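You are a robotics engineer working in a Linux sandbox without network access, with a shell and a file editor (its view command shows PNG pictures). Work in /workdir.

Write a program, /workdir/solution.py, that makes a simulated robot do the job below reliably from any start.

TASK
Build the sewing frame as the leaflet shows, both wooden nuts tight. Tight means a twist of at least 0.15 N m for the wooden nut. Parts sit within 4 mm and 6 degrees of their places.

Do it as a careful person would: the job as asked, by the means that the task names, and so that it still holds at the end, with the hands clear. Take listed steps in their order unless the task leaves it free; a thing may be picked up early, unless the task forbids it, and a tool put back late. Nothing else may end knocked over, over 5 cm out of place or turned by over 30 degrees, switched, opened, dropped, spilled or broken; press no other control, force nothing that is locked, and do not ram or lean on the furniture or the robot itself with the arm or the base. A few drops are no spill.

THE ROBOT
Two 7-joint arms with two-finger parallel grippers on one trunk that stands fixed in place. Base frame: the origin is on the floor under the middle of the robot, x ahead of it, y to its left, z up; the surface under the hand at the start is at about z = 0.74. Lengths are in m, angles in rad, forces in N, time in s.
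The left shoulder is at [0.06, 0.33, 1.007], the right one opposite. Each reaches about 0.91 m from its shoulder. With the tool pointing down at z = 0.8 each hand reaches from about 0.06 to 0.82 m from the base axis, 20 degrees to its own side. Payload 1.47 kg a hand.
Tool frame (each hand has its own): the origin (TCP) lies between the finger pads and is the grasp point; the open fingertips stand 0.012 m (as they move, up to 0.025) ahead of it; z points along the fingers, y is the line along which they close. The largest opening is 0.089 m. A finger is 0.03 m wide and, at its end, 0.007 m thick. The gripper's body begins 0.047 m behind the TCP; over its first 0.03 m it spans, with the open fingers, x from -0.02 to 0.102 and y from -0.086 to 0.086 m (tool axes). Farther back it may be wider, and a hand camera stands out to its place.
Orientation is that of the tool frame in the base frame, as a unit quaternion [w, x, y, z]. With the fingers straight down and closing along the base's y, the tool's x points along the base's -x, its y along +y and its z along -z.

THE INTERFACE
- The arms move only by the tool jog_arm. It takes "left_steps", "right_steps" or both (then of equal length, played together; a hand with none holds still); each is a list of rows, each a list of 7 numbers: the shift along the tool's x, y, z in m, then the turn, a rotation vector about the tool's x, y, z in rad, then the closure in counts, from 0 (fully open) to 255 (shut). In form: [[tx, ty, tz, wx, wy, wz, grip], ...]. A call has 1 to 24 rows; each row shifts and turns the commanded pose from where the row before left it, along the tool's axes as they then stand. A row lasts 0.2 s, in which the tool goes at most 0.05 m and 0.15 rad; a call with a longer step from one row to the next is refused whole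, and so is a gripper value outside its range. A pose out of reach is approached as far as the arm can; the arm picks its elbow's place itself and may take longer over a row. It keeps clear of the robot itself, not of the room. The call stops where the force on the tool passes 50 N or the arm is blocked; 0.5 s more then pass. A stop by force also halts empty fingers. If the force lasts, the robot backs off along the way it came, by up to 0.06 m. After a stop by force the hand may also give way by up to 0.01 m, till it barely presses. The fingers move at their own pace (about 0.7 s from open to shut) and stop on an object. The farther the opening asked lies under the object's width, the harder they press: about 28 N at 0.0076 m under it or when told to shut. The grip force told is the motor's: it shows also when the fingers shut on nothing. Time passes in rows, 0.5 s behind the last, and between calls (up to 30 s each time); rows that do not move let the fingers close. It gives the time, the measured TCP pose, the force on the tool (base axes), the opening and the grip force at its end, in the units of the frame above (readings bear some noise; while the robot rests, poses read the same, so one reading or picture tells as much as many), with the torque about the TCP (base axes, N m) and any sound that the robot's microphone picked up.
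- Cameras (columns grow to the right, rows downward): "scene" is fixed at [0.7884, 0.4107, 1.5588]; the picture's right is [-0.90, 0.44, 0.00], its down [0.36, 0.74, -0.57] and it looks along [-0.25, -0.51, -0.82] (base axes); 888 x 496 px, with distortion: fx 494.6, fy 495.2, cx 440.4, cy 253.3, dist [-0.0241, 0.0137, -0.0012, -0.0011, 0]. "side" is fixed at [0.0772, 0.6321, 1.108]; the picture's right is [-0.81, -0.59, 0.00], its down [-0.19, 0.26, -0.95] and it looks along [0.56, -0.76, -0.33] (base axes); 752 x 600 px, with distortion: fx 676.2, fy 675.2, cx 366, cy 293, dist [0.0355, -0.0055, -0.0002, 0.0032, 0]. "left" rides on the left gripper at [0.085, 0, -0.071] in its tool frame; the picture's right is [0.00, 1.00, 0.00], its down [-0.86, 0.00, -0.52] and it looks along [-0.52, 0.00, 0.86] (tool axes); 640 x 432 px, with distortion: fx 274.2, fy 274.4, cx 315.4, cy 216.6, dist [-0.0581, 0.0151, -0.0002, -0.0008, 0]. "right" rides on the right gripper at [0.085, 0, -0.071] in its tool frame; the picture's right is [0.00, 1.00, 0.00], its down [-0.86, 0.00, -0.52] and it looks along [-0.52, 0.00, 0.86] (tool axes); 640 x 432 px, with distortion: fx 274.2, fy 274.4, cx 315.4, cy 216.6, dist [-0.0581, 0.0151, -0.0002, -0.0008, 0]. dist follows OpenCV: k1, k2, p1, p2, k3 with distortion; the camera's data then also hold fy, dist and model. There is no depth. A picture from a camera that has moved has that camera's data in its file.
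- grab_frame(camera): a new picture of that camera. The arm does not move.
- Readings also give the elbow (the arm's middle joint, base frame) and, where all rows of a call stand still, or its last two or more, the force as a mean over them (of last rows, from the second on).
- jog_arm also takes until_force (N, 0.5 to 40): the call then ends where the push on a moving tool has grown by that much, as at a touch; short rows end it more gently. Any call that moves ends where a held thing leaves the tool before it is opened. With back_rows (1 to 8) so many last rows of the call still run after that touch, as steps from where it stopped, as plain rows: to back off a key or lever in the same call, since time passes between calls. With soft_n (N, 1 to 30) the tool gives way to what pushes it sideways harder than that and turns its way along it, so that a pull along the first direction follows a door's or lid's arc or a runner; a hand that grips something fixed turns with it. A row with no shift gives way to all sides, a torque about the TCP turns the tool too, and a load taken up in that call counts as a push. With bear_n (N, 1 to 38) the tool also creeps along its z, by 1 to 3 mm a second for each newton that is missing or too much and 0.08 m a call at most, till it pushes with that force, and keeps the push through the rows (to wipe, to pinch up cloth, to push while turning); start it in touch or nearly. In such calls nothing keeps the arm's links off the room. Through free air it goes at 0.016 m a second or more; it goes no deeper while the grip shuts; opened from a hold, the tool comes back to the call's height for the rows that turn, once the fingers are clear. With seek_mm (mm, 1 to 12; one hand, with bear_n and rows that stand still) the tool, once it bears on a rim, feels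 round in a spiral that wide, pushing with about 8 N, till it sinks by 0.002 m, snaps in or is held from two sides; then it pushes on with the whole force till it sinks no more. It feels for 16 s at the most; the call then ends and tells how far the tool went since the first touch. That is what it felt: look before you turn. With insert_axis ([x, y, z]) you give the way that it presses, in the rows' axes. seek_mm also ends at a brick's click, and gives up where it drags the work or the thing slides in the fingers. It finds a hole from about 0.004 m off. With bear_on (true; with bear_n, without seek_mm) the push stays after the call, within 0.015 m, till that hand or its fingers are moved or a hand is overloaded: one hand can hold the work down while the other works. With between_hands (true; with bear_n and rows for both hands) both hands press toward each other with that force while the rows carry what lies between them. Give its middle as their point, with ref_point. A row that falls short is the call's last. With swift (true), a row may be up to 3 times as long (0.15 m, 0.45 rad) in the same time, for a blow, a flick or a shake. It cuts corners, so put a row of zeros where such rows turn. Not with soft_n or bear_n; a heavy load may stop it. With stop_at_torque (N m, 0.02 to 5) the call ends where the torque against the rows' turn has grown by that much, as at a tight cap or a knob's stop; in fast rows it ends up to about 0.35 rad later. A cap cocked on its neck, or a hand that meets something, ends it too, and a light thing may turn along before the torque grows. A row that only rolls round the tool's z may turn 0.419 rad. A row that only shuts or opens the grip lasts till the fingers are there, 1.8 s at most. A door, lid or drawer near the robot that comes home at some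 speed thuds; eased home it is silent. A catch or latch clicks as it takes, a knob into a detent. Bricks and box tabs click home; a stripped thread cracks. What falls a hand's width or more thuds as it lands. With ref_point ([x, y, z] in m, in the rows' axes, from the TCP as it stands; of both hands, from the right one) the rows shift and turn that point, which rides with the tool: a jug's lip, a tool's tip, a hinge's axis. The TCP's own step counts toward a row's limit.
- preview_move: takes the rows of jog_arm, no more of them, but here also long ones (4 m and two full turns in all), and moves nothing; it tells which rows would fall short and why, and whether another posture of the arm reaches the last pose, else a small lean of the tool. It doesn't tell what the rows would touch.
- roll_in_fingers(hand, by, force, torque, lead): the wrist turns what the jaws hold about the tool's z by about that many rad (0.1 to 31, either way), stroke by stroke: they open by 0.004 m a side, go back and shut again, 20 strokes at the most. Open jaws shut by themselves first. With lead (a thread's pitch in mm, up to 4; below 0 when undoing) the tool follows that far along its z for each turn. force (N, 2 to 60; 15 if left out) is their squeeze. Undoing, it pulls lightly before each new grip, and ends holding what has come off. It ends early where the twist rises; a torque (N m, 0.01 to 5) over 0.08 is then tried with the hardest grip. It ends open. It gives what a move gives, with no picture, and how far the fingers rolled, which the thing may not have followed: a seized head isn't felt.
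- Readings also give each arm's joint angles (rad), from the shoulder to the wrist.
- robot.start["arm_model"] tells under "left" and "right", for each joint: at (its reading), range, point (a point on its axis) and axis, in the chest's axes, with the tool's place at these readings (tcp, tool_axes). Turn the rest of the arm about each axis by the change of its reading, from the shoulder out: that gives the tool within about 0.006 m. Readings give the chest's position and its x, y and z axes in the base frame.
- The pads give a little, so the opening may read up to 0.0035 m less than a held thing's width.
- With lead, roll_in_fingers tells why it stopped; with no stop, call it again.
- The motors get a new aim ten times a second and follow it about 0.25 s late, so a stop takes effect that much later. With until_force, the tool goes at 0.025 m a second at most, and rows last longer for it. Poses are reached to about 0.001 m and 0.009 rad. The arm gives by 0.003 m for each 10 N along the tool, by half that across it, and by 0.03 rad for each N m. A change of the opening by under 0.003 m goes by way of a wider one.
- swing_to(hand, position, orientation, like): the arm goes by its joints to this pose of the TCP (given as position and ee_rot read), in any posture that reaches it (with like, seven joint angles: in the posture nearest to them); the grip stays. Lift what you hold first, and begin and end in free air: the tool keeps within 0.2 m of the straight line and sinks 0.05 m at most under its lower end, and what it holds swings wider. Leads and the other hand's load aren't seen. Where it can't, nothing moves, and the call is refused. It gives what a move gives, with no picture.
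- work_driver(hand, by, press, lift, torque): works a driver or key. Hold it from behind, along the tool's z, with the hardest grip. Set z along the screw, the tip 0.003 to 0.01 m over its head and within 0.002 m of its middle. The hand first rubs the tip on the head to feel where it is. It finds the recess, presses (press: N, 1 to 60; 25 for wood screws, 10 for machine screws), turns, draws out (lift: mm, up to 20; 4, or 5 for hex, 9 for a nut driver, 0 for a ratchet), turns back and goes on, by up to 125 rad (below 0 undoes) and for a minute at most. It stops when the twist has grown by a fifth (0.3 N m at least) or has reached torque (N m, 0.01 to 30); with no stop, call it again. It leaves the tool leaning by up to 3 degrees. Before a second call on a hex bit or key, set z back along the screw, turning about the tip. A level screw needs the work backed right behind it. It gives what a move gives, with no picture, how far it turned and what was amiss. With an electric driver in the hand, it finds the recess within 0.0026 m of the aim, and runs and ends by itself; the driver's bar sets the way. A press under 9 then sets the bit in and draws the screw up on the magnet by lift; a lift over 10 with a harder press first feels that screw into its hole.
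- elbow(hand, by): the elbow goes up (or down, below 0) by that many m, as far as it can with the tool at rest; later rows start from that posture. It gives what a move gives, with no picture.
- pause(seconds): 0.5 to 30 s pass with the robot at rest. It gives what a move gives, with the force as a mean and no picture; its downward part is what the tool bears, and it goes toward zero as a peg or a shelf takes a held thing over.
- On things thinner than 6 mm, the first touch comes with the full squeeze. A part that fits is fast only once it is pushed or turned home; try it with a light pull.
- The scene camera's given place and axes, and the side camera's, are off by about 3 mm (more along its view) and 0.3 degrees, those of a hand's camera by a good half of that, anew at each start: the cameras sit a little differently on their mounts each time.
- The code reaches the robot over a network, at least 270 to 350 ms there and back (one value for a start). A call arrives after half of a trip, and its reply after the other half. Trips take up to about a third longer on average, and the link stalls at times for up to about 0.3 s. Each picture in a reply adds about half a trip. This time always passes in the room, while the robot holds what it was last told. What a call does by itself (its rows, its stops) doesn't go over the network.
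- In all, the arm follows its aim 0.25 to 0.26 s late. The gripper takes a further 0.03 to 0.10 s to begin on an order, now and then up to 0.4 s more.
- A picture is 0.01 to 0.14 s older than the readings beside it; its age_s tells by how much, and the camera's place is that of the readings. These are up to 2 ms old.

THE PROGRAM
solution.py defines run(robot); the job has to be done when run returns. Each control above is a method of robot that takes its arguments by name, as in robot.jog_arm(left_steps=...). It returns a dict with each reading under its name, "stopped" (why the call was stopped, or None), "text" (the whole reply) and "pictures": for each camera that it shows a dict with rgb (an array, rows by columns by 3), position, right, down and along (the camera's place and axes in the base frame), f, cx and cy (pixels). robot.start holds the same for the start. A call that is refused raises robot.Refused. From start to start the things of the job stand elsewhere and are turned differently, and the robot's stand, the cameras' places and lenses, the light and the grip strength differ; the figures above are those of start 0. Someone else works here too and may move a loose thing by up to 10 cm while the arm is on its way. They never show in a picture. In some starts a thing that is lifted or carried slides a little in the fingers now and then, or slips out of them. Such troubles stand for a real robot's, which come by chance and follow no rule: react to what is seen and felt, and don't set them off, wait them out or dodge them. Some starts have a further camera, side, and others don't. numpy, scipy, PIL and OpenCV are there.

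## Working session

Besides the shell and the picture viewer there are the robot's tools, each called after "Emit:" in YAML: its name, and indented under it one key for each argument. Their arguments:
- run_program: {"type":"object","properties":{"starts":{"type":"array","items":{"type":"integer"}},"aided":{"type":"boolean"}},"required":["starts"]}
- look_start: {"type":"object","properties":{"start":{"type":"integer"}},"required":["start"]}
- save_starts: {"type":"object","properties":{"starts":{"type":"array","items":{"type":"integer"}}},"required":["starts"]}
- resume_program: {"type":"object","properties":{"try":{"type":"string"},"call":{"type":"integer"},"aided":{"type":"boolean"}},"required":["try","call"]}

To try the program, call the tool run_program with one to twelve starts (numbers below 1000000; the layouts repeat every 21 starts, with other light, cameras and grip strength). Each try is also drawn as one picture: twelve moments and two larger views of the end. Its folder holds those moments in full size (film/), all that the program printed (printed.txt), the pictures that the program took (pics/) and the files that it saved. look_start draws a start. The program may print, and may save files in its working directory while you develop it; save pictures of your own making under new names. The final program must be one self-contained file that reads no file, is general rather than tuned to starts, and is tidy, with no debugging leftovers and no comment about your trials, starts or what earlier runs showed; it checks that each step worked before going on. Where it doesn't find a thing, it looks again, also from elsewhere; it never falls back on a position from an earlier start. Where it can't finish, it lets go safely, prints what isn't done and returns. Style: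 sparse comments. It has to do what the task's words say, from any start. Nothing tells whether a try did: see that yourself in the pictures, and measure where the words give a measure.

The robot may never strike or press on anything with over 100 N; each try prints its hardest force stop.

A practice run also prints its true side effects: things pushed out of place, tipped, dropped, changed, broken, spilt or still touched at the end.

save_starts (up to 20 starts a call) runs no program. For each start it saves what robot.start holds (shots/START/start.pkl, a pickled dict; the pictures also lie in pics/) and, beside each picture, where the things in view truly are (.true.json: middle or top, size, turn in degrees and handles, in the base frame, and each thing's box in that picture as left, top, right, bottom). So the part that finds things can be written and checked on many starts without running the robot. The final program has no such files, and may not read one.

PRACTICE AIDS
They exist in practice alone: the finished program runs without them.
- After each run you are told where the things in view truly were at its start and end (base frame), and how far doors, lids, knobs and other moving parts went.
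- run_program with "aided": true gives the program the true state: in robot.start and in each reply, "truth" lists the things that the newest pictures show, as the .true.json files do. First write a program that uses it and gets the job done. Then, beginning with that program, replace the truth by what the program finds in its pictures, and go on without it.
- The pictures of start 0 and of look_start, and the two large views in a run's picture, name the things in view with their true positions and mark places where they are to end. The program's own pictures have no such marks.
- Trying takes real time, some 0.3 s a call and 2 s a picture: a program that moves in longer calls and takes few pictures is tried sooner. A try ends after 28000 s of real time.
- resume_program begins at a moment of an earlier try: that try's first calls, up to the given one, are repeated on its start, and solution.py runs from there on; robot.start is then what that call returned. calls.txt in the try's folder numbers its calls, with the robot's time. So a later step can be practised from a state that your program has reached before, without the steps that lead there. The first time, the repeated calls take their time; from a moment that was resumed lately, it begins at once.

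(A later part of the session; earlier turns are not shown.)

```bash
cd /workdir && cat src/c_find.py src/d_arm.py
```

```text
# ---------------------------------------------------------------- finding parts

LIKELY, SURE = 0.36, 0.55
ROUND = ("nut", "upright", "peg")
REVERSIBLE = ("nut", "strip", "crossbar")
LYING = {"peg": Y * 1.45, "upright": Y * np.pi / 2, "key": X * np.pi / 2, "strip": X * np.pi / 2,
         "crossbar": X * np.pi / 2}


def resting(kind, lying, floor):
    """The part's pose on a surface, with its middle over the origin."""
    shape = SHAPES[kind]
    R = rotation(LYING[kind] if lying else np.zeros(3))
    return pose(np.r_[-(R @ shape.middle)[:2], floor - (shape.corners @ R[2]).min()], R)


def colour_spots(kind, rest, views, area, count):
    """Poses over an area where the pictures show the part's colour, with other colours around it."""
    part, pitch = Part(kind, rest), 3 * MM
    x, y = np.mgrid[area[0, 0]:area[1, 0]:pitch, area[0, 1]:area[1, 1]:pitch]
    corners = carry(rest, part.shape.corners)
    heights = corners[:, 2].min() + np.ptp(corners[:, 2]) * np.array([0.35, 0.65, 0.87])
    maps = []
    for z in heights:
        points = np.stack([x, y, np.full_like(x, z)], -1)
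        seen = [v.inside(v.project(points)) for v in views]
        for view, mask in zip(views, seen):
            if view.fingers:
                coarse = view.fingers.hides(view.eye, points[::4, ::4].reshape(-1, 3), 0).reshape(x[::4, ::4].shape)
                mask &= ~np.kron(coarse, np.ones((4, 4), bool))[:len(x), :x.shape[1]]
        maps.append(np.float32(sum(v.match(kind, points) * s for v, s in zip(views, seen)) / (sum(seen) + 0.4)))
    radius = np.linalg.norm(corners[:, :2], axis=1).max()
    period = 2 * np.pi if lean_of(rest) > 1 else np.pi * (kind not in ROUND)
    yaws = np.arange(0, period + 1e-9, min(0.4, 0.008 / radius))
    reach = int(radius / pitch) + 4
    u, v = np.mgrid[-reach:reach + 1, -reach:reach + 1] * pitch
    sections = [np.float32(part.distance(np.stack([u, v, np.full_like(u, z)], -1)) < pitch / 3) for z in heights]
    kernels = []
    for inside in sections:
        around = cv2.dilate(inside, np.ones((7, 7))) - cv2.dilate(inside, np.ones((3, 3)))
        kernels.append((inside / max(inside.sum(), 1) - 0.6 * around / max(around.sum(), 1)) / len(heights))
    best, turn = np.full(x.shape, -1.0), np.zeros(x.shape)
    for yaw in yaws:
        warp = cv2.getRotationMatrix2D((reach, reach), np.degrees(yaw), 1)
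        score = sum(cv2.filter2D(m, -1, cv2.warpAffine(k, warp, k.shape), borderType=cv2.BORDER_CONSTANT)
                    for m, k in zip(maps, kernels))
        best, turn = np.maximum(best, score), np.where(score > best, yaw, turn)
    peaks = np.argwhere((best == ndimage.maximum_filter(best, 7)) & (best > 0.12))
    peaks = sorted(map(tuple, peaks), key=lambda at: -best[at])
    return [level(x[at], y[at], 0, turn[at]) @ rest for at in peaks[:count]]


def core_points(part):
    return carry(part.T, np.vstack([0.7 * (a[::max(1, len(a) // 4)] * (1 - t) + b[::max(1, len(a) // 4)] * t)
                                    + 0.3 * (a.mean(0) * (1 - t) + b.mean(0) * t)
                                    for a, b in part.shape.solids for t in (0.3, 0.6, 0.85)]))


def likeness(part, views, covers):
    """How well the views bear the part out (0 to 1), and in about how many views it shows."""
    tally, shown, points = np.zeros((3, 2)), 0.0, core_points(part)
    for view in views:
        e = Edges(view, part, covers, 3)
        offset, worth = e.nearest(1.5)
        hits = np.c_[e.weight * worth * (np.abs(offset) < 1.3), e.weight]
        tally[:2] += hits[e.outline].sum(0), hits[e.rim].sum(0)
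        seen = view.sees(points, [c for c in covers if c is not part])
        if seen.any() and part.kind in COLOURS:
            tally[2] += view.match(part.kind, points[seen]).sum(), seen.sum()
        shown += seen.mean()
    outline = tally[0, 0] / max(tally[0, 1], 8)
    holes, colour = (tally[1:, 0] + 1e-6) / (tally[1:, 1] + 1e-6)
    return outline * (0.6 + 0.4 * holes) * (0.4 + 0.6 * colour), shown


def settle(part, views, covers, shift):
    """Fits a part that rests on something."""
    turn = min(0.45, 2 * shift / part.shape.size.max() + 0.02)
    standing = not part.lying
    fit(part, views, covers, on_table(shift, 0 if standing and part.kind == "peg" else turn))
    if not standing and len(views) > 1:
        across = unit(np.cross(part.T[:3, part.shape.size.argmax()], Z))
        for _ in range(2):
            fit(part, views, covers, moves([(Z, shift), (across, shift)], [(across, 2 * turn)]))
            fit(part, views, covers, on_table(shift / 2, turn / 2))
    elif part.kind == "peg" and len(views) > 1 and any(c.distance(part.middle) < 0.012 for c in covers if c is not part):
        fit(part, views, covers, moves([(X, 0.005), (Y, 0.005), (Z, 0.01)], [(X, 0.06), (Y, 0.06)]))


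def colour_volume(part, views, covers):
    """A function that tells how well the views agree on the part's colour at points around it."""
    reach = part.shape.size.max() / 2 + 0.025
    pitch = reach / 32
    corner = part.middle - reach
    points = corner + pitch * np.moveaxis(np.indices((65, 65, 65)), 0, -1)
    seen = [view.inside(view.project(points)) for view in views]
    volume = (sum(view.match(part.kind, points) * s for view, s in zip(views, seen)) / (sum(seen) + 0.2)) ** 2
    for cover in covers:
        if cover.shape.holes:
            inside = (np.abs(carry(inverse(cover.T), points) - cover.shape.middle) < cover.shape.size / 2).all(-1)
            volume[inside] = 0.3 if part.kind != "crossbar" else -0.3
    volume[points[..., 2] < TABLE] = -1
    volume = ndimage.gaussian_filter(volume, 0.7)
    return lambda at: ndimage.map_coordinates(volume, np.moveaxis((at - corner) / pitch, -1, 0), order=1)


def tumble(part, views, covers):
    """The pose of a part that may lie any way up, fitted into the volume of its colour and then to edges."""
    shape, volume = part.shape, colour_volume(part, views, covers)
    body = (CHANCE.random((600, 3)) - 0.5) * shape.size
    body = body[Part(part.kind, pose(-shape.middle)).distance(body) < 0][:100]
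    turns = Rotation.random(4000, random_state=CHANCE).as_matrix()[None]
    middles = part.middle + CHANCE.normal(size=(1, 4000, 3)) * (0.005 + 0.05 * shape.size.max())
    for step in 0.8 ** np.arange(14):
        scores = volume(body @ turns.swapaxes(-1, -2) + middles[..., None, :]).mean(-1)
        best = (0, np.argsort(-scores[0])[:40]) if step == 1 else (np.arange(40), scores.argmax(1))
        noise = CHANCE.normal(size=(40, 30, 6)) * step * (np.arange(30) > 0)[:, None]
        spin = 0.5 * np.minimum(1, 0.03 / (shape.size.sum() - shape.size))
        turns = turns[best][:, None] @ rotation((noise[..., 3:] * spin).reshape(-1, 3)).reshape(40, 30, 3, 3)
        middles = middles[best][:, None] + noise[..., :3] * 0.006
    trials = []
    for k in np.argsort(-scores[best]):
        trial = Part(part.kind, pose(middles[k, 0], turns[k, 0]) @ pose(-shape.middle))
        if len(trials) < 10 and all((other.distance(core_points(trial)) > 0).mean() > 0.05 for other in trials):
            trials.append(trial)
    trials += [trial.flipped() for trial in trials[:4]]
    for trial in trials:
        for scale in (1, 0.5):
            freedom = moves([(axis, 0.005 * scale) for axis in np.eye(3)], zip(trial.T[:3, :3].T, spin * scale))
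            fit(trial, views, covers, freedom)
            fit(trial, views, covers, freedom[::-1])
        trial.merit = likeness(trial, views, covers)[0] * (0.5 + 0.5 * volume(carry(trial.T, body + shape.middle)).mean())
    best = max(trials, key=lambda trial: trial.merit)
    return (best.flipped() if part.kind in REVERSIBLE and best.T[2, 2] < 0 else best).T


def overlaps(part, others):
    points = core_points(part)
    return any((other.distance(points) < -MM).mean() > 0.6 or other.distance(part.middle) < -2 * MM for other in others)


def find(kind, count, views, known, area, rests):
    """Up to count further parts of a kind, the likeliest first. rests holds (lying, floor) pairs."""
    found = []
    for lying, floor in rests:
        spots = colour_spots(kind, resting(kind, lying, floor), views, area, 25)
        fresh = (T for T in spots if not overlaps(Part(kind, T), known + [p for p in found if p.merit > SURE]))
        for T in itertools.islice(fresh, 3 * count + 3):
            twins = [Part(kind, T)]
            if kind in ("bed", "peg block") or (lying and kind in ("peg", "upright", "key")):
                twins.append(Part(kind, twisted(T, np.r_[0, 0, 0, Z * np.pi], twins[0].middle)))
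            for twin in twins:
                settle(twin, views, known, 7 * MM + 0.08 * twin.shape.size[2] * (not lying))
                merit, shown = likeness(twin, views, known)
                twin.merit = merit * min(1, 0.55 + 0.25 * shown)
            ranked, found = sorted(found + twins, key=lambda part: -part.merit), []
            for part in ranked:
                if part.merit > LIKELY and not overlaps(part, known + found):
                    found.append(part)
            if len(found) >= count and found[count - 1].merit > SURE:
                return found[:count]
    return found[:count]


def find_leaflet(views, known, bed):
    """The leaflet stands behind the work and faces the robot."""
    candidates = []
    for dx, dy in itertools.product((0.21, 0.26, 0.31), (-0.12, -0.06, 0, 0.06, 0.12)):
        part = Part("leaflet", level(bed.middle[0] + dx, bed.middle[1] + dy, TABLE, -np.pi / 2))
        for shift in (0.035, 0.008):
            fit(part, views, known, on_table(shift, 2 * shift))
        part.merit = likeness(part, views, known)[0]
        candidates.append(part)
    return max(candidates, key=lambda part: part.merit)


# ---------------------------------------------------------------- arms, free room and paths

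def way_poses(ways):
    """A way point is x, y, z, the tool's tilt about x and y, and the yaw toward its camera."""
    ways = np.reshape(ways, (-1, 6))
    T = np.tile(np.eye(4), (len(ways), 1, 1))
    T[:, :3, :3] = rotation(ways[:, 3:] * [1, 1, 0]) @ rotation(ways[:, 3:] * Z) @ np.diag([1.0, -1, -1])
    T[:, :3, 3] = ways[:, :3]
    return T


def hand_balls(gap):
    tip, half = fingertip(gap) / MM, gap / 2 / MM
    balls = [(90, 0, -78, 20), (62, 0, -100, 17), (-47, 0, -97, 27), (0, 0, -120, 47), (0, 0, -175, 48)]
    for s in (-1, 1):
        balls += [(x, s * (half + 3.5), tip - z, 4.1) for x in (-11, 0, 11) for z in (4, 14, 26)]
        balls += [(x, s * (half + 9.7), tip - z, 5) for x in (-5, 5) for z in (14, 22)]
        balls += [(0, s * (half + 7), tip - 42, 16), (0, s * (half + 24), tip - 60, 18), (0, s * 22, -80, 33)]
    return np.array(balls) * MM


def part_balls(part, T):
    size = part.shape.size
    long = size.argmax()
    radius = np.linalg.norm(np.delete(size, long)) / 2
    span = max(size[long] / 2 - radius / 2, 0)
    along = np.linspace(-span, span, 2 + int(1.2 * span / radius))
    centres = carry(T, part.shape.middle + along[:, None] * np.eye(3)[long])
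    return np.c_[centres, np.full(len(along), radius)]


def block_of(part):
    if part.kind == "leaflet":
        return part.T @ pose((0, 0.04, 0.105), rotation(X * 0.945)), np.array([0.22, 0.175, 0.06])
    return part.T @ pose(part.shape.middle), part.shape.size / 2


def block_between(low, high):
    return pose(np.add(low, high) / 2), np.subtract(high, low) / 2


def clearance(centres, radii, blocks):
    """Free room between each set of balls and each block."""
    points = np.ascontiguousarray(centres.reshape(-1, 3).T, np.float32)
    room = np.empty((len(centres), len(blocks)))
    for k, (T, half) in enumerate(blocks):
        back = inverse(T).astype(np.float32)
        out = np.maximum(np.abs(back[:3, :3] @ points + back[:3, 3:]) - half[:, None].astype(np.float32), 0)
        room[:, k] = (np.sqrt((out * out).sum(0)).reshape(len(centres), -1) - radii).min(1)
    return room


class Arm:
    """Kinematics of an arm that keeps its elbow up, and the search for its paths."""
    LINKS = np.array([(1, 3, 0.0, 75), (1, 3, 0.25, 80), (1, 3, 0.5, 75), (1, 3, 1.0, 90), (3, 5, 0.3, 80),
                      (3, 5, 0.55, 70), (3, 5, 0.8, 60), (3, 5, 1.0, 65), (5, 6, 0.7, 60)])

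    def __init__(self, name, start):
        model = start["arm_model"][name]
        chest = pose(start["chest position"], np.array(start["chest axes"]).T)
        self.rest, self.limits = np.array(model["at"]), np.array(model["range"])
        self.pivots = carry(chest, np.array(model["point"]))
        self.axes = unit(np.array(model["axis"]) @ chest[:3, :3].T)
        self.tool = chest @ pose(model["tcp"], np.array(model["tool_axes"]).T)
        self.shoulder = self.pivots[1]
        self.span = np.linalg.norm(self.pivots[[1, 5]] - self.pivots[3], axis=1).sum()

    def chain(self, q):
        R, shift, pivots, axes = np.tile(np.eye(3), (len(q), 1, 1)), 0, [], []
        for i in range(7):
            pivots.append(R @ self.pivots[i] + shift)
            axes.append(R @ self.axes[i])
            R = R @ rotation((q[:, i] - self.rest[i])[:, None] * self.axes[i])
            shift = pivots[-1] - R @ self.pivots[i]
        return R @ self.tool[:3, 3] + shift, R @ self.tool[:3, :3], np.stack(pivots, 1), np.stack(axes, 1)

    def bearing(self, points):
        return np.arctan2(points[..., 1] - self.shoulder[1], points[..., 0] - self.shoulder[0])

    def ways(self, poses):
        z, x = poses[:, :3, 2], poses[:, :3, 0]
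        tilt = unit(np.cross(z, Z)) * np.arccos(np.clip(-z[:, 2:], -1, 1))
        x = Rotation.from_rotvec(-tilt).apply(x)
        bearing = self.bearing(poses[:, :3, 3] - 0.2 * z)
        return np.c_[poses[:, :3, 3], tilt[:, :2], bearing + wrap(np.arctan2(x[:, 1], x[:, 0]) - bearing)]

    def joints(self, poses):
        bearing = self.bearing(poses[:, :3, 3] - 0.2 * poses[:, :3, 2])
        q = np.tile([0, 0.1, 0, 1.6, 0, 1.2, 0], (len(poses), 1))
        q[:, 0], q[:, 6] = bearing * self.axes[0, 2], self.ways(poses)[:, 5] - bearing
        q[:, 6] *= -self.axes[6] @ self.tool[:3, 2]
        miss, busy = np.ones(len(q)), np.arange(len(q))
        for _ in range(14):
            tcp, R, pivots, axes = self.chain(q[busy])
            error = np.c_[poses[busy, :3, 3] - tcp, 0.3 * rotvec(poses[busy, :3, :3] @ R.transpose(0, 2, 1))]
            miss[busy] = np.linalg.norm(error, axis=1)
            J = np.concatenate([np.cross(axes, tcp[:, None] - pivots), 0.3 * axes], 2)
            J[:, 2] = 0
            step = (J @ np.linalg.solve(J.transpose(0, 2, 1) @ J + 1e-4 * np.eye(6), error[..., None]))[..., 0]
            q[busy] += step / np.maximum(1, 2 * np.abs(step).max(1, keepdims=True))
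            busy = busy[miss[busy] > 2 * MM]
            if not len(busy):
                break
        return q, miss

    def link_balls(self, pivots):
        a, b = self.LINKS[:, :2].astype(int).T
        return pivots[:, a] + (pivots[:, b] - pivots[:, a]) * self.LINKS[:, 2:3], self.LINKS[:, 3] * MM

    def blocks(self, q, T, gap):
        """The arm and its hand as obstacles for the other arm."""
        centres, radii = self.link_balls(self.chain(q[None])[2])
        pieces = [block_between((-0.075, -0.06, -0.23), (0.11, 0.06, -0.05)),
                  block_between((-0.02, -gap / 2 - 0.045, -0.07), (0.02, gap / 2 + 0.045, 0.026))]
        return ([block_between(c - 0.85 * r, c + 0.85 * r) for c, r in zip(centres[0], radii)]
                + [(T @ piece, half) for piece, half in pieces])

    def judge(self, poses, balls, blocks):
        """For each pose the joints' strain (100 or more where it can't be held) and the room to each block."""
        q, miss = self.joints(poses)
        pivots = self.chain(q)[2]
        wrist = pivots[:, 5] - self.shoulder
        reach, out = np.linalg.norm(wrist, axis=1), np.linalg.norm(wrist[:, :2], axis=1)
        slack = np.minimum(q - self.limits[:, 0], self.limits[:, 1] - q).min(1)
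        used = np.stack([(reach - self.span + 0.05) / 0.044, (0.24 - reach) / 0.07, (0.16 - out) / 0.09,
                         (0.35 - slack) / 0.27, (np.abs(q[:, 6]) - 1.5) / 1.1, (0.55 - q[:, 5]) / 0.35,
                         (np.abs(q[:, 4]) - 0.9) / 0.6])
        excess = np.maximum(used.max(0) - 1, 0) + np.maximum(miss / (3 * MM) - 1, 0) / 10
        strain = (np.clip(used, 0, 1) ** 2).sum(0) + 100 * (excess > 0) + 100 * excess
        centres, radii = self.link_balls(pivots)
        hand = (poses[:, :3, :3] @ balls[:, :3].T).transpose(0, 2, 1) + poses[:, None, :3, 3]
        return strain, clearance(np.concatenate([hand, centres], 1), np.r_[balls[:, 3], radii], blocks)

    def trace(self, paths, count):
        """Evenly spaced way points along each path of corners."""
        legs = np.diff(paths, axis=1)
        marks = np.cumsum(np.linalg.norm(legs * [1, 1, 1, 0.25, 0.25, 0.12], axis=-1) + 1e-6, 1)
        ways = [[np.interp(np.linspace(0, m[-1], count), np.r_[0, m], column) for column in path.T]
                for path, m in zip(paths, marks)]
        return np.transpose(ways, (0, 2, 1)), marks[:, -1]

    def price(self, paths, count, balls, blocks):
        ways, length = self.trace(paths, count)
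        strain, room = self.judge(way_poses(ways), balls, blocks)
        strain, room = strain.reshape(-1, count), room.min(1).reshape(-1, count)
        gone = np.linspace(0, 1, count) * length[:, None]
        need = np.minimum(np.minimum(room[:, :1] + 0.2 * gone, room[:, -1:] + 0.2 * gone[:, ::-1]) - 1.5 * MM, 0.014)
        strain = np.where(gone < 0.08, np.minimum(strain, np.where(strain[:, :1] >= 100, 1, np.inf)), strain)
        faults = (room < need) * (1 + 30 * (need - room)) + (strain >= 100) * strain / 100
        discomfort = 6 * np.exp(-np.maximum(room, 0) / 0.018) + 0.7 * np.minimum(strain, 2)
        return length * (1 + discomfort.mean(1)) + 10 * faults.any(1) + 20 * faults.mean(1), ways, room

    def path(self, start, goal, balls, blocks):
        """Poses, one for each row, from start to goal; None where no free path is found."""
        a, b = self.ways(np.array([start, goal]))
        top = max(a[2], b[2])
        paths = [[a, a + (b - a) * t + np.r_[0, 0, up * (top - a[2]) + h, 0, 0, 0],
                  b + (a - b) * t + np.r_[0, 0, up * (top - b[2]) + h, 0, 0, 0], b]
                 for t, up, h in [(0.3, 0, 0)] + [(t, 1, h) for t in (0, 0.2) for h in (0, 0.04, 0.09, 0.15, 0.22)]]
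        paths, spread = np.array(paths), np.array([0.08, 0.08, 0.06, 0.25, 0.25, 0.3])
        count = 12 + int(np.linalg.norm(b[:3] - a[:3]) / 0.025) + int(abs(b[5] - a[5]) / 0.2)
        for attempt in range(12):
            prices = self.price(paths, count, balls, blocks)[0]
            best = paths[np.argsort(prices)[:5]]
            price, ways, room = self.price(best[:1], 4 * count, balls, blocks)
            length = self.trace(best[:1], 2)[1][0]
            if price[0] < 10 and (attempt > 2 or price[0] < 1.7 * length + 0.25):
                return self.rows(ways[0], room[0])
            count += 6 * (prices.min() < 10 <= price[0])
            paths = np.repeat(best, 8, 0)
            noise = CHANCE.normal(size=(40, 2, 6)) + CHANCE.normal(size=(40, 1, 6))
            paths[:, 1:3] += noise * spread * CHANCE.choice([0.15, 0.4, 1.0], (40, 1, 1))
            paths[::8] = best
        return None

    @staticmethod
    def rows(ways, room):
        steps = np.diff(ways, axis=0)
        turn = np.linalg.norm(steps[:, 3:5], axis=1) + np.abs(steps[:, 5])
        shift = np.linalg.norm(steps[:, :3], axis=1)
        effort = np.maximum(np.maximum(shift / 0.04, turn / 0.13), (shift + 0.1 * turn) / np.maximum(room[1:], 0.015))
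        marks = np.r_[0, np.cumsum(effort + 1e-6)]
        ends = np.linspace(0, marks[-1], int(marks[-1]) + 2)[1:]
        return way_poses(np.transpose([np.interp(ends, marks, column) for column in ways.T]))
```

```bash
cd /workdir && cat src/e_grip.py src/f_hand.py
```

```text
# ---------------------------------------------------------------- choosing grips

RISE = 0.05
SLIDE = 0.012
LEANS = np.radians([0, 10, -10, 20, -20, 30, -30, 40, -40])
PAD_SPOTS = sorted(itertools.product(range(-10, 11, 2), range(2, 20)), key=lambda s: 0.5 * abs(s[0]) - s[1])
AROUND = np.arange(24) * np.pi / 12
SPARE = 0.014
NUT_WIDTH, PITCH = 0.039, 0.00175
OPENINGS = (SPARE, 0), (0.008, 1.5), (0.005, 4)

# base, seats: what it goes on and where (mm); depth: how far it goes in; turns: its like turns;
# pinch, floor: height of the grip and the fingertips' lowest; sides: (camera's yaw, width, cost); lean: the most.
Recipe = namedtuple("Recipe", "base seats depth turns pinch floor sides lean")
RECIPES = {
    "strip": Recipe("bed", [(*GATE_SLOT, 18)], 12, AROUND[::12], 18, 13.5, [(a, 14, 0) for a in AROUND[::12]], 0.6),
    "key": Recipe("bed", [(*p, 14) for p in KEY_SLOTS], 16, AROUND[::12], 30, 20,
                  [(a, 5, 0) for a in AROUND[::12]] + [(a, 26, 0.5) for a in AROUND[6::12]], 0.8),
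    "upright": Recipe("bed", [(*p, 8) for p in SOCKETS], 22, AROUND[::6], 160, 144, [(a, 11, 0) for a in AROUND], 0.6),
    "crossbar": Recipe("bed", [(0, -22, 150)], 36, AROUND[::12], 9, 2, [(a, 30, 0) for a in AROUND[::12]], 0.6),
    "nut": Recipe("crossbar", [(*p, 16) for p in STUD_HOLES], 18, AROUND, 8, 2.5,
                  [(a + np.pi / 8, 39, 0) for a in AROUND[::3]], 0.4),
    "peg": Recipe("crossbar", [(*p, -10) for p in PEG_HOLES], 26, AROUND, 35, 28.5, [(a, 16, 0) for a in AROUND], 0.8),
}
Grip = namedtuple("Grip", "T width spare cost")
Plan = namedtuple("Plan", "cost hand part grip seat")


def fitting_grips(part, most):
    """Tool poses, in the part's frame, that pinch it with the fingertips clear of what it goes into."""
    recipe, up = RECIPES[part.kind], part.T[2, :3]
    ground = (part.shape.corners @ up).min() + 1.5 * MM
    spots = np.array([(x, 0, z) for x, z in PAD_SPOTS]) * MM
    for (yaw, width, cost), lean in itertools.product(recipe.sides, LEANS):
        R = tool_axes(yaw, lean)
        if part.lying or abs(lean) > most or abs(R[:, 1] @ up) > 0.45 or R[:, 2] @ up > -0.5:
            continue
        tips = Z * recipe.pinch * MM + spots @ R.T
        corners = tips + np.array([-15 * MM, 15 * MM])[:, None, None] * R[:, 0]
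        clear = (corners[..., 2].min(0) >= recipe.floor * MM) & ((corners @ up).min(0) >= ground)
        if clear.any():
            T = pose(tips[clear.argmax()] - fingertip(width * MM) * R[:, 2], R)
            yield Grip(T, width * MM, SPARE, cost + (lean / 0.5) ** 2 + 8 * (part.kind == "nut" and lean != 0))


def level_frame(part, up):
    """Axes in the part's frame: x along it as it lies, z as nearly up as its faces allow."""
    if part.kind in ("peg", "upright") and up[2] < STANDING:
        x, z = Z, unit(up * [1, 1, 0])
    else:
        k = np.abs(up).argmax()
        z = np.eye(3)[k] * np.sign(up[k])
        x = np.eye(3)[(part.shape.size * (z == 0)).argmax()]
    return pose(part.shape.middle, np.c_[x, np.cross(z, x), z])


def lifting_grips(part):
    """Grips from above that lift a part as it lies, whether or not it could be fitted that way."""
    frame = level_frame(part, part.T[2, :3])
    points, up = carry(inverse(frame), part.shape.edges[:, :3]), (part.T @ frame)[2, :3]
    span = min(np.ptp(points[:, 0]), 0.14)
    places = [(0, x * span) for x in (0, -0.15, 0.15, -0.3, 0.3, -0.38, 0.38, -0.47, 0.47)] + [(np.pi / 2, 0)]
    for (yaw, along), back, lean in itertools.product(places, (0, np.pi), LEANS[:7]):
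        R = tool_axes(yaw + back, lean)
        between = points[np.abs((points - X * along) @ tool_axes(yaw)[:, 0]) < 0.014]
        width, top, bottom = round(np.ptp(between @ R[:, 1]), 3), between[:, 2].max(), between[:, 2].min()
        ground = (points @ up).min() + 1.5 * MM + 0.015 * abs(R[:, 0] @ up) + (width / 2 + 0.012) * abs(R[:, 1] @ up)
        lowest = max(bottom, top - 0.024, (ground - along * up[0]) / up[2])
        round_body = part.kind in ("peg", "upright") and part.lying
        for height in np.arange(lowest, top - (0.6 * width if round_body else 2.5 * MM), 0.006)[:3 * int(width < 0.05)]:
            T = frame @ pose(np.array([along, 0, height]) - fingertip(width) * R[:, 2], R)
            yield Grip(T, width, SPARE, 12 * (1 + R[:, 2] @ up) + (along / 0.05) ** 2 + 2 * yaw + 300 * (height - lowest))


def partners(first, grips):
    """The grips with which a second hand can take a part over. Crosswise pads set it straight both ways."""
    found, a = [], hand_balls(first.width + SPARE)
    for grip in grips:
        b = hand_balls(grip.width + SPARE)
        distances = np.linalg.norm(carry(first.T, a[:, :3])[:, None] - carry(grip.T, b[:, :3]), axis=-1)
        if (distances - a[:, 3:] - b[:, 3]).min() > 4 * MM and abs(first.T[:3, 2] @ grip.T[:3, 2]) < 0.55:
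            found.append(grip._replace(cost=grip.cost + first.cost + 3 * abs(first.T[:3, 1] @ grip.T[:3, 1])))
    return sorted(found, key=lambda grip: grip.cost)


def stance_cost(arm, poses, gap, blocks):
    """Cost of going straight down to each pose from above; 100 or more where that can't be done."""
    stack = np.array([poses] * 3)
    stack[:, :, 2, 3] += np.array([0, RISE / 2, RISE])[:, None]
    strain, room = arm.judge(stack.reshape(-1, 4, 4), hand_balls(gap), blocks)
    strain, room = strain.reshape(3, -1).max(0), room.reshape(3, len(poses), -1).min(0)
    tops = np.array([T[2, 3] + np.abs(T[2, :3]) @ half for T, half in blocks])
    beside = tops > (poses[:, 2, 3] + fingertip(gap) * poses[:, 2, 2] - 0.015 * np.abs(poses[:, 2, 0]))[:, None]
    crowding = (4 * np.exp(-np.maximum(room, 0) / 0.009) * beside).sum(1)
    return strain + crowding + 100 * (room < np.where(beside, 2 * MM, 0.5 * MM)).any(1)


def usable(hand, part, grips, blocks, whim):
    """The grips that the hand can reach, the cheapest first. whim adds chance, so that a retry differs."""
    rated = []
    for width, (spare, extra) in itertools.product({g.width for g in grips}, OPENINGS):
        alike = [g for g in grips if g.width == width]
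        costs = stance_cost(hand.arm, np.array([part.T @ g.T for g in alike]), width + spare, blocks)
        costs += extra + whim * (CHANCE.random(len(alike)) + CHANCE.random())
        rated += [g._replace(spare=spare, cost=g.cost + cost) for g, cost in zip(alike, costs) if cost < 50]
    return sorted(rated, key=lambda grip: grip.cost)


def plan_move(hand, part, grips, goals, blocks):
    """The best way for one hand to take a part to any of the goals, with one of the usable grips."""
    best, tried = None, set()
    for grip in grips:
        if best and grip.cost >= best.cost:
            break
        poses = goals @ grip.T
        sort = grip.width, min(map(tuple, poses.reshape(-1, 16).round(2)))
        if sort not in tried:
            tried.add(sort)
            swing = np.abs(hand.arm.ways(poses)[:, 5] - hand.arm.ways((part.T @ grip.T)[None])[0, 5])
            total = grip.cost + stance_cost(hand.arm, poses, grip.width + SPARE, blocks) + 0.1 * swing
            total += np.linalg.norm(goals[:, :3, 3] - part.T[:3, 3], axis=1)
            if total.min() < (best.cost if best else 50):
                best = Plan(total.min(), hand, part, grip, goals[total.argmin()])
    return best


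def likes(kind, seat):
    """The poses in which a part sits equally well."""
    return np.array([seat @ level(0, 0, 0, turn) for turn in RECIPES[kind].turns])


def cheapest(plans):
    return min(filter(None, plans), key=lambda plan: plan.cost, default=None)


# ---------------------------------------------------------------- driving a hand

class Trouble(Exception):
    """A step went wrong; the job looks again and retries."""


class Hand:
    FULL_GAP = 0.089
    PADS = Z * 0.016

    def __init__(self, robot, name):
        self.robot, self.name = robot, name
        self.side = 1 if name == "left" else -1
        self.arm = Arm(name, robot.start)
        self.home = pose((0.33, self.side * 0.32, 1.11), tool_axes(0))
        self.mount = np.eye(4)
        self.closure, self.load, self.held, self.width = 0, None, None, 0
        self.read(robot.start)
        self.aim = self.T
        self.first_view = self.view(robot.start)
        self.camera = inverse(self.T) @ self.first_view.given
        self.blocks_at_home = self.arm.blocks(self.arm.joints(self.home[None])[0][0], self.home, self.FULL_GAP)

    def read(self, reply):
        w, x, y, z = reply[f"{self.name}_ee_rot"]
        self.T = pose(reply[f"{self.name}_position"], Rotation.from_quat([x, y, z, w]).as_matrix())
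        self.gap = reply[f"{self.name}_gripper_width"]
        self.force = np.array(reply[f"{self.name}_force"])
        self.joints = np.array(reply[f"{self.name}_joint angles"])
        self.stopped, self.text = reply.get("stopped"), reply.get("text", "")
        if self.load:
            self.load.T = self.T @ self.held

    def send(self, control, **arguments):
        try:
            self.read(getattr(self.robot, control)(**arguments))
        except self.robot.Refused as refusal:
            raise Trouble(f"{control} was refused ({refusal})") from None

    def view(self, reply):
        return View(reply["pictures"][self.name], self.mount, self.fingers())

    def picture(self):
        view = self.view(self.robot.grab_frame(camera=self.name))
        self.T = view.given @ inverse(self.camera)
        if self.load:
            self.load.T = self.T @ self.held
        return view

    def follow(self, poses, **options):
        """Plays one row for each pose. False if the hand was stopped on the way."""
        for first in range(0, len(poses), 24):
            rows, start = [], self.aim
            for T in poses[first:first + 24]:
                step, self.aim = inverse(self.aim) @ T, T
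                rows.append([*step[:3, 3].tolist(), *rotvec(step[:3, :3]).tolist(), self.closure])
            self.send("jog_arm", **{f"{self.name}_steps": rows}, **options)
            self.reckon(unit(self.aim[:3, 3] - start[:3, 3]) * ("until_force" in options))
            if self.load and self.gap < self.width - 3 * MM:
                raise Trouble(f"the {self.load.kind} slipped out")
            if self.stopped:
                return False
        return True

    def reckon(self, line):
        """Rows add to the commanded pose, which a stop leaves somewhere on the line of the rows."""
        if self.stopped:
            self.aim = shifted(self.aim, line * (line @ (self.T[:3, 3] - self.aim[:3, 3])))
        error = np.r_[self.T[:3, 3] - self.aim[:3, 3], 0.15 * rotvec(self.T[:3, :3] @ self.aim[:3, :3].T)]
        if np.linalg.norm(error) > 5 * MM + 0.3 * MM * np.linalg.norm(self.force):
            self.aim = self.T

    def glide(self, *goals, pace=0.02, **options):
        poses = [self.aim]
        for goal in goals:
            a = poses[-1]
            twist = np.r_[goal[:3, 3] - a[:3, 3], rotvec(goal[:3, :3] @ a[:3, :3].T)]
            n = 1 + int(max(np.linalg.norm(twist[:3]) / pace, np.linalg.norm(twist[3:]) / 0.12))
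            poses += [twisted(a, twist * (k + 1) / n, a[:3, 3]) for k in range(n)]
        return self.follow(poses[1:], **options)

    def want_gap(self, gap):
        self.closure = int(round(255 * np.clip(1 - gap / self.FULL_GAP, 0, 1)))

    def set_gap(self, gap):
        self.want_gap(gap)
        self.follow([self.aim])

    def swing(self, T):
        """Goes by the joints, into the posture that the paths are planned for."""
        x, y, z, w = Rotation.from_matrix(T[:3, :3]).as_quat().tolist()
        like = self.arm.joints(T[None])[0][0].tolist()
        self.send("swing_to", hand=self.name, position=T[:3, 3].tolist(), orientation=[w, x, y, z], like=like)
        self.aim = T
        self.reckon(np.zeros(3))

    def roll(self, by, torque):
        """Turns a nut along its thread. True once the twist has reached that torque."""
        self.send("roll_in_fingers", hand=self.name, by=by, torque=torque, lead=np.copysign(2.0, by).item())
        self.aim = self.T
        self.want_gap(self.gap)
        if self.gap < 0.03:
            raise Trouble("the fingers lost the nut")
        return "rose to the torque" in self.text

    def circle(self, pivot, angle, pace=0.13, lead=0.0, **options):
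        count = int(abs(angle) / pace) + 1
        step = np.r_[Z * lead * angle / (2 * np.pi), Z * angle] / count
        return self.follow([twisted(self.aim, step * (k + 1), pivot) for k in range(count)], **options)

    def crank(self, pivot, by, torque, pace):
        """Like roll, for a hand that has to lean: quarter turns about the upright line through pivot."""
        heading, stroke, tight = yaw_of(self.aim), np.copysign(np.pi / 2, by), False
        for _ in range(round(by / stroke)):
            self.set_gap(NUT_WIDTH + SPARE)
            self.circle(pivot, wrap(heading + stroke / 2 - yaw_of(self.aim)))
            self.set_gap(0)
            if self.gap < 0.03:
                raise Trouble("the fingers lost the nut")
            tight = not self.circle(pivot, -stroke, pace, PITCH, stop_at_torque=0.7 * torque)
            if tight:
                self.aim = self.T
                break
        self.release()
        self.circle(pivot, np.pi / 4 * round(wrap(heading - yaw_of(self.aim)) / (np.pi / 4)))
        return tight

    def lower(self, depth, force, pace=0.0015):
        """Straight down until the push has grown by that force. True at a touch."""
        return not self.glide(shifted(self.aim, -Z * depth), pace=pace, until_force=force)

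    def press(self):
        """Bears down gently and gives way to the sides, so that a chamfer can guide the load."""
        self.follow([self.aim] * 8, bear_n=8, soft_n=1, insert_axis=(-self.aim[2, :3]).tolist())
        self.aim = self.T

    def rise(self, height):
        self.glide(shifted(self.aim, Z * height), pace=0.012)

    def grasp(self, part, grip):
        """Shuts the fingers, which draw the part into their middle and in line with their pads."""
        self.set_gap(0)
        if abs(self.gap - grip.width) > 3 * MM:
            raise Trouble(f"the fingers missed the {part.kind}")
        held = inverse(self.T) @ part.T
        centre = carry(held @ grip.T, self.PADS)
        self.held = twisted(held, np.r_[-centre[1] * Y, np.cross(held[:3, :3] @ grip.T[:3, 1], Y)], centre)
        self.load, self.width, part.T = part, self.gap, self.T @ self.held

    def release(self):
        self.load = None
        self.set_gap(self.gap + SPARE)

    def fingers(self):
        return Part("fingers", self.T, finger_shape(self.gap))

    def balls(self):
        if not self.load:
            return hand_balls(max(self.gap, self.FULL_GAP * (1 - self.closure / 255)))
        slid = shifted(self.held, -SLIDE * self.T[2, :3])
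        return np.vstack([hand_balls(self.gap), part_balls(self.load, self.held), part_balls(self.load, slid)])

    def blocks(self):
        """The room that the arm takes, and with a load also the room that it needs to lower it."""
        blocks = self.arm.blocks(self.joints, self.T, self.gap)
        return blocks + [(shifted(T, -Z * 0.06), half) for T, half in blocks[-3:] if self.load]

    @property
    def parked(self):
        return np.linalg.norm(self.T[:3, 3] - self.home[:3, 3]) < 0.02
```

```bash
cd /workdir && cat src/g_job.py
```

```text
# ---------------------------------------------------------------- the bench: moving about and looking

INVENTORY = {"peg block": 1, "upright block": 1, "crossbar": 1, "upright": 2, "strip": 1, "book": 1, "nut": 2,
             "key": 3, "peg": 3}
CONFIRMED = 0.4
TALLEST = 0.93


class Bench:
    """Both hands and what is known about the things on the table."""

    def __init__(self, robot):
        self.hands = [Hand(robot, name) for name in HANDS]
        self.parts, self.ghosts = [], []
        self.setbacks = 0
        self.surveyed = self.cleared = False
        self.keep_above = 0.995
        self.side_wall = -0.475
        self.ground = None

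    def all(self, kind):
        return [part for part in self.parts if part.kind == kind]

    def one(self, kind):
        return self.all(kind)[0]

    def loose(self, kind):
        return [part for part in self.all(kind) if not part.seat]

    def seats(self, kind):
        """The empty seats for a kind of part, by number."""
        recipe, taken = RECIPES[kind], [part.seat for part in self.all(kind)]
        return {k: base.T @ pose(np.array(at) * MM) for k, at in enumerate(recipe.seats, 1)
                for base in self.all(recipe.base) if k not in taken and (base.seat or base.kind == "bed")}

    def other(self, hand):
        return self.hands[1 - self.hands.index(hand)]

    def covers(self):
        return self.parts + [hand.fingers() for hand in self.hands if hand.load]

    def blocks(self, hand, skip=None, alone=False):
        room = [block_between((0.2, -1, 0.5), (1.5, 1, self.keep_above)),
                block_between((-0.5, -1, 0), (1.5, self.side_wall, 1.06)),
                block_between(hand.arm.shoulder - [0.065, 0.065, 0.5], hand.arm.shoulder + [0.065, 0.065, -0.11])]
        other = self.other(hand)
        room += other.blocks() if other.load and not alone else other.blocks_at_home
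        return room + [block_of(p) for p in self.parts if p is not skip]

    def travel(self, hand, goal):
        other = self.other(hand)
        if goal is not hand.home and not other.load:
            self.park(other)
        blocks = self.blocks(hand, hand.load) + (other.blocks() if goal is hand.home else [])
        path = hand.arm.path(hand.aim, goal, hand.balls(), blocks)
        if path is None:
            raise Trouble("no free path")
        self.straighten(hand)
        if not hand.follow(path) or np.linalg.norm(hand.T[:3, 3] - goal[:3, 3]) > 0.015:
            raise Trouble("a move was cut short")
        self.straighten(hand)

    def straighten(self, hand, drift=0.2):
        """The elbow wanders as the tool moves; a swing on the spot brings it back."""
        if abs(hand.joints[2]) >= drift and not hand.load:
            try:
                hand.swing(hand.aim)
            except Trouble:
                pass

    def park(self, hand):
        if not hand.parked:
            self.travel(hand, hand.home)

    def look(self, hands, point, distance, slope, unlike=(), skip=None):
        """A picture of a point from about that distance and slope, from another side than the given views."""
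        choices = []
        for hand in hands:
            poses = []
            for turn, lean, far in itertools.product(np.arange(-2, 2.1, 0.4), np.arange(-0.6, 1.1, 0.15), (1, 1.3)):
                T = pose(axes=tool_axes(hand.arm.bearing(point) + turn, lean))
                camera = T @ hand.camera
                poses.append(shifted(T, point - carry(camera, unit(np.array([0, -0.2, 1])) * distance * far)))
            poses = np.array(poses)
            strain, room = hand.arm.judge(poses, hand.balls(), self.blocks(hand, hand.load))
            eyes = (poses @ hand.camera)[:, :3, 3]
            sight = unit(eyes - point)
            cost = strain + 100 * (room.min(1) < 0.015) + 3 * np.exp(-np.maximum(room.min(1), 0) / 0.02)
            cost += ((np.arcsin(sight[:, 2]) - slope) / 0.25) ** 2 + 3 * np.linalg.norm(eyes - point, axis=1) / distance
            cost += np.linalg.norm(poses[:, :3, 3] - hand.T[:3, 3], axis=1) + 0.5 * self.setbacks * CHANCE.random(len(cost))
            for view in unlike:
                cost += 4 * np.exp(-((sight - unit(view.eye - point)) ** 2).sum(1) / 0.4)
                cost += 1.0 * np.exp(-((poses[:, :3, 1] - view.T[:3, 0]) ** 2).sum(1) / 0.5)
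            for cover in self.covers():
                if cover is not skip:
                    cost += 6 * cover.hides(point, eyes, 0.008) * (cover.distance(point) > 0.008)
            choices += [(c, hand, T) for c, T in zip(cost, poses) if c < 100]
        for _, hand, T in sorted(choices, key=lambda choice: choice[0])[:3]:
            try:
                self.travel(hand, T)
            except Trouble:
                continue
            return hand.picture()
        return None

    def sweep(self, spots, distance, slope):
        """Pictures of spots around the bed, each by the hand on its side."""
        views, middle = [], self.one("bed").middle
        for hand in self.hands:
            for dx, dy in spots:
                point = np.r_[middle[:2] + [dx, hand.side * dy], TABLE]
                views += filter(None, [self.look([hand], point, distance, slope, views[-1:])])
        return views

    def overview(self):
        return self.sweep(((-0.13, 0.15), (0.0, 0.03), (0.14, 0.16)), 0.39, 1.35)

    def find_bed(self, views):
        everywhere = np.array([[0.2, -0.35], [0.95, 0.3]])
        for spot in ((0.55, 0.05), (0.4, -0.1), (0.7, -0.1), None):
            for hand in self.hands:
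                found = find("bed", 1, [v for v in views if v.mount is hand.mount], [], everywhere, [(False, TABLE)])
                if found and found[0].merit > SURE:
                    return found[0]
            if spot:
                views += filter(None, [self.look([hand], np.r_[spot, TABLE], 0.42, 1.3) for hand in self.hands])
        raise Trouble("the bed wasn't found")

    def survey(self):
        views = [hand.first_view for hand in self.hands]
        for hand in self.hands:
            hand.swing(shifted(hand.home, Z * 0.015))
        self.parts = [self.find_bed(views)]
        bed = self.one("bed")
        views += self.overview()
        calibrate([bed], views, self.parts)
        self.parts.append(find_leaflet(views, self.parts, bed))
        for kind in INVENTORY:
            self.gather(kind, views)
            if kind == "crossbar":
                calibrate([p for p in self.parts if p.kind != "leaflet" and lean_of(p.T) < 0.1], views, self.parts)
        self.ground = np.array([p.middle[:2] for p in self.parts if p.kind != "leaflet"])
        self.side_wall = min(self.side_wall, self.ground[:, 1].min() - 0.125)
        self.surveyed, self.keep_above = True, TABLE

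    def area(self):
        return self.one("bed").middle[:2] + np.array([[-0.28, -0.39], [0.28, 0.42]])

    def gather(self, kind, views):
        rests = [(False, TABLE + 0.018)] * (kind == "key") + [(False, TABLE)]
        rests += [(True, TABLE + h) for h in (0.003, 0.03, 0.016)] * (kind in LYING)
        rests += [(False, TABLE + 0.03)] * (kind in RECIPES)
        if self.surveyed and kind in RECIPES:
            self.gather_in_seats(kind, views)
        missing = INVENTORY[kind] - len(self.all(kind))
        if missing > 0:
            ghosts = [ghost for ghost in self.ghosts if ghost.kind == kind]
            self.parts += [part for part in find(kind, missing, views, self.parts, self.area(), rests)
                           if part.merit > SURE or not overlaps(part, ghosts)]

    def gather_in_seats(self, kind, views):
        """Finds parts that are in an empty seat, or part of the way in."""
        half = RECIPES[kind].depth / 2 * MM
        for seat in self.seats(kind).values():
            part = Part(kind, shifted(seat, Z * half))
            if len(self.all(kind)) < INVENTORY[kind] and not overlaps(part, self.all(kind)):
                fit(part, views, self.parts, askew(part, half + 2 * MM))
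                part.merit = likeness(part, views, self.parts)[0]
                if part.merit > SURE and part.T[2, 3] > seat[2, 3] - 2.5 * MM:
                    self.parts.append(part)

    def lose(self, part):
        """Forgets a part that a close look didn't find."""
        self.parts.remove(part)
        self.ghosts.append(part)
        raise Trouble(f"the {part.kind} isn't where it was")

    def resurvey(self, kinds):
        """Checks the loose things, and the seated parts of these kinds, and looks for what is gone."""
        self.keep_above = TALLEST
        views = self.overview()
        bed = self.one("bed")
        if not self.track(bed, views, on_table(0.004, 0.02)):
            self.move(bed, self.find_bed(views).T)
        for part in [p for p in self.parts if p.kind in INVENTORY]:
            merit, shown = likeness(part, views, self.parts)
            if part.seat:
                odd = part.kind in kinds and shown > 1 and merit < (0.2 if part.studied else LIKELY)
                if odd and not self.inspect(part, views):
                    part.seat = None
            elif shown > 0.7:
                if part.merit < SURE or not self.track(part, views, on_table(0.003, 0.02), widen=(1,)):
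                    self.parts.remove(part)
        for kind in INVENTORY:
            self.gather(kind, views)
        self.keep_above = TABLE

    def search(self, kind):
        """Looks closer and from other sides for the missing parts of a kind."""
        views, self.ghosts = [], [ghost for ghost in self.ghosts if CHANCE.random() < 0.7]
        for spots, distance, slope in ((((-0.1, 0.06), (-0.1, 0.24), (0.1, 0.24), (0.12, 0.04)), 0.31, 1.3),
                                       (((0.0, 0.0), (0.0, 0.15), (-0.18, 0.12), (0.18, 0.14)), 0.38, 0.9)):
            self.keep_above = TALLEST
            views += self.sweep(spots, distance, slope)
            self.gather(kind, views)
            self.keep_above = TABLE + 0.05
            spots = [colour_spots(kind, resting(kind, kind in LYING, TABLE + h), views, self.area(), 12) for h in (0, 0.03)]
            suspects = (Part(kind, T) for T in itertools.chain(*zip(*spots)))
            for suspect in itertools.islice((s for s in suspects if self.unexplained(s, views)), 3):
                if len(self.all(kind)) < INVENTORY[kind]:
                    (self.parts if self.study(suspect) > SURE else self.ghosts).append(suspect)
            self.keep_above = TABLE
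            if len(self.all(kind)) == INVENTORY[kind]:
                return

    def unexplained(self, suspect, views):
        points = core_points(suspect)
        colour = np.mean([view.match(suspect.kind, points) * view.sees(points, self.parts) for view in views])
        return colour > 0.08 and not overlaps(suspect, self.all(suspect.kind) + self.ghosts)

    def move(self, part, T):
        """Sets a part's pose; what is built on the bed goes along with it."""
        for rider in self.parts:
            if part.kind == "bed" and rider.seat:
                rider.T = T @ inverse(part.T) @ rider.T
        part.T = T

    def track(self, part, views, freedom, pivot=None, widen=(1, 3, 6)):
        """Refits a part, ever more widely, till the pictures confirm it. False, and no change, if they don't."""
        for scale in widen:
            trial, covers = Part(part.kind, part.T), [c for c in self.covers() if c is not part]
            support = fit(trial, views, covers, freedom * scale, pivot)
            if support > 0.17 + 0.09 * scale and likeness(trial, views, covers)[0] > LIKELY:
                self.move(part, trial.T)
                return True
        return False

    def judged(self, part, views, freedom, pivot=None):
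        """A refitted copy of a part; its merit is low if the edges disagree in any direction."""
        trial, covers = Part(part.kind, part.T), [c for c in self.covers() if c is not part]
        support = fit(trial, views, covers, freedom, pivot)
        trial.merit = likeness(trial, views, covers)[0] * min(1, support / (0.3 if part.kind == "upright" else 0.55))
        return trial

    def refit(self, part, views, freedoms, pivot=None):
        """Fits a part with each of the freedoms, then any way up; a later fit has to be clearly better."""
        best = Part(part.kind, part.T)
        best.merit = 0.15
        for freedom in freedoms:
            trial = self.judged(part, views, freedom, pivot)
            best = trial if trial.merit > best.merit + 0.06 else best
        if best.merit < SURE and len(views) > 1:
            start, part.T = part.T, tumble(part, views, [c for c in self.covers() if c is not part])
            trial, part.T = self.judged(part, views, on_table(MM)), start
            best = trial if trial.merit > max(best.merit + 0.12, 0.45) else best
        part.T = best.T
        return best.merit

    def inspect(self, part, views):
        """Whether a part sits at its believed pose, at the right height."""
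        start, merits = part.T, []
        for lift in (0, 0.006):
            part.T = shifted(start, Z * lift)
            merits.append(self.judged(part, views, moves([(Z, 1.5 * MM + lift / 4), (views[0].T[:3, 0], 2 * MM)])).merit)
        part.T = start
        return merits[0] > max(0.45, merits[1] - 0.08)

    def turn_tenon(self, upright, views):
        """Finds how an upright is turned about its own axis."""
        covers, trials = [c for c in self.covers() if c is not upright], []
        for turn in AROUND[:6]:
            trial = Part("tenon", upright.T @ level(0, 0, 0, turn))
            x, y, z = trial.T[:3, :3].T
            fit(trial, views, covers, moves([(x, 2 * MM), (y, 2 * MM)], [(z, 0.14)]))
            tally = np.array([0.0, 10.0])
            for view in views:
                edges = Edges(view, trial, covers, 3)
                offset, worth = edges.nearest(1.5)
                weight = edges.weight * ((edges.points - trial.T[:3, 3]) @ z < 21.5 * MM)
                tally += weight @ (worth * np.exp(-(offset / 0.8) ** 2)), weight.sum()
            trials.append((tally[0] / tally[1], yaw_of(inverse(upright.T) @ trial.T)))
        merit, turn = max(trials)
        if merit > 0.3:
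            upright.T = upright.T @ level(0, 0, 0, wrap(turn, np.pi / 2))

    def study(self, part):
        """Close looks from three sides at a part whose pose is in doubt. Returns how well they bear it out."""
        views = []
        for slope in (1.2, 0.7, 0.7):
            views += filter(None, [self.look(self.hands, part.middle, 0.17 + part.shape.size.max() / 4, slope, views, part)])
        if not views:
            return 0.0
        settle(part, views, self.parts, 0.008)
        part.merit = self.refit(part, views, [on_table(MM, 0.01), askew(part, 0.006)])
        part.studied = True
        return part.merit

    def check_tenon(self, upright):
        """An upright's turn only shows from the side."""
        views = list(filter(None, [self.look(self.hands, carry(upright.T, Z * 0.01), 0.2, 0.7, (), upright)]))
        if not self.track(upright, views, on_table(0.008), widen=(1,)):
            self.lose(upright)
        self.turn_tenon(upright, views)
```

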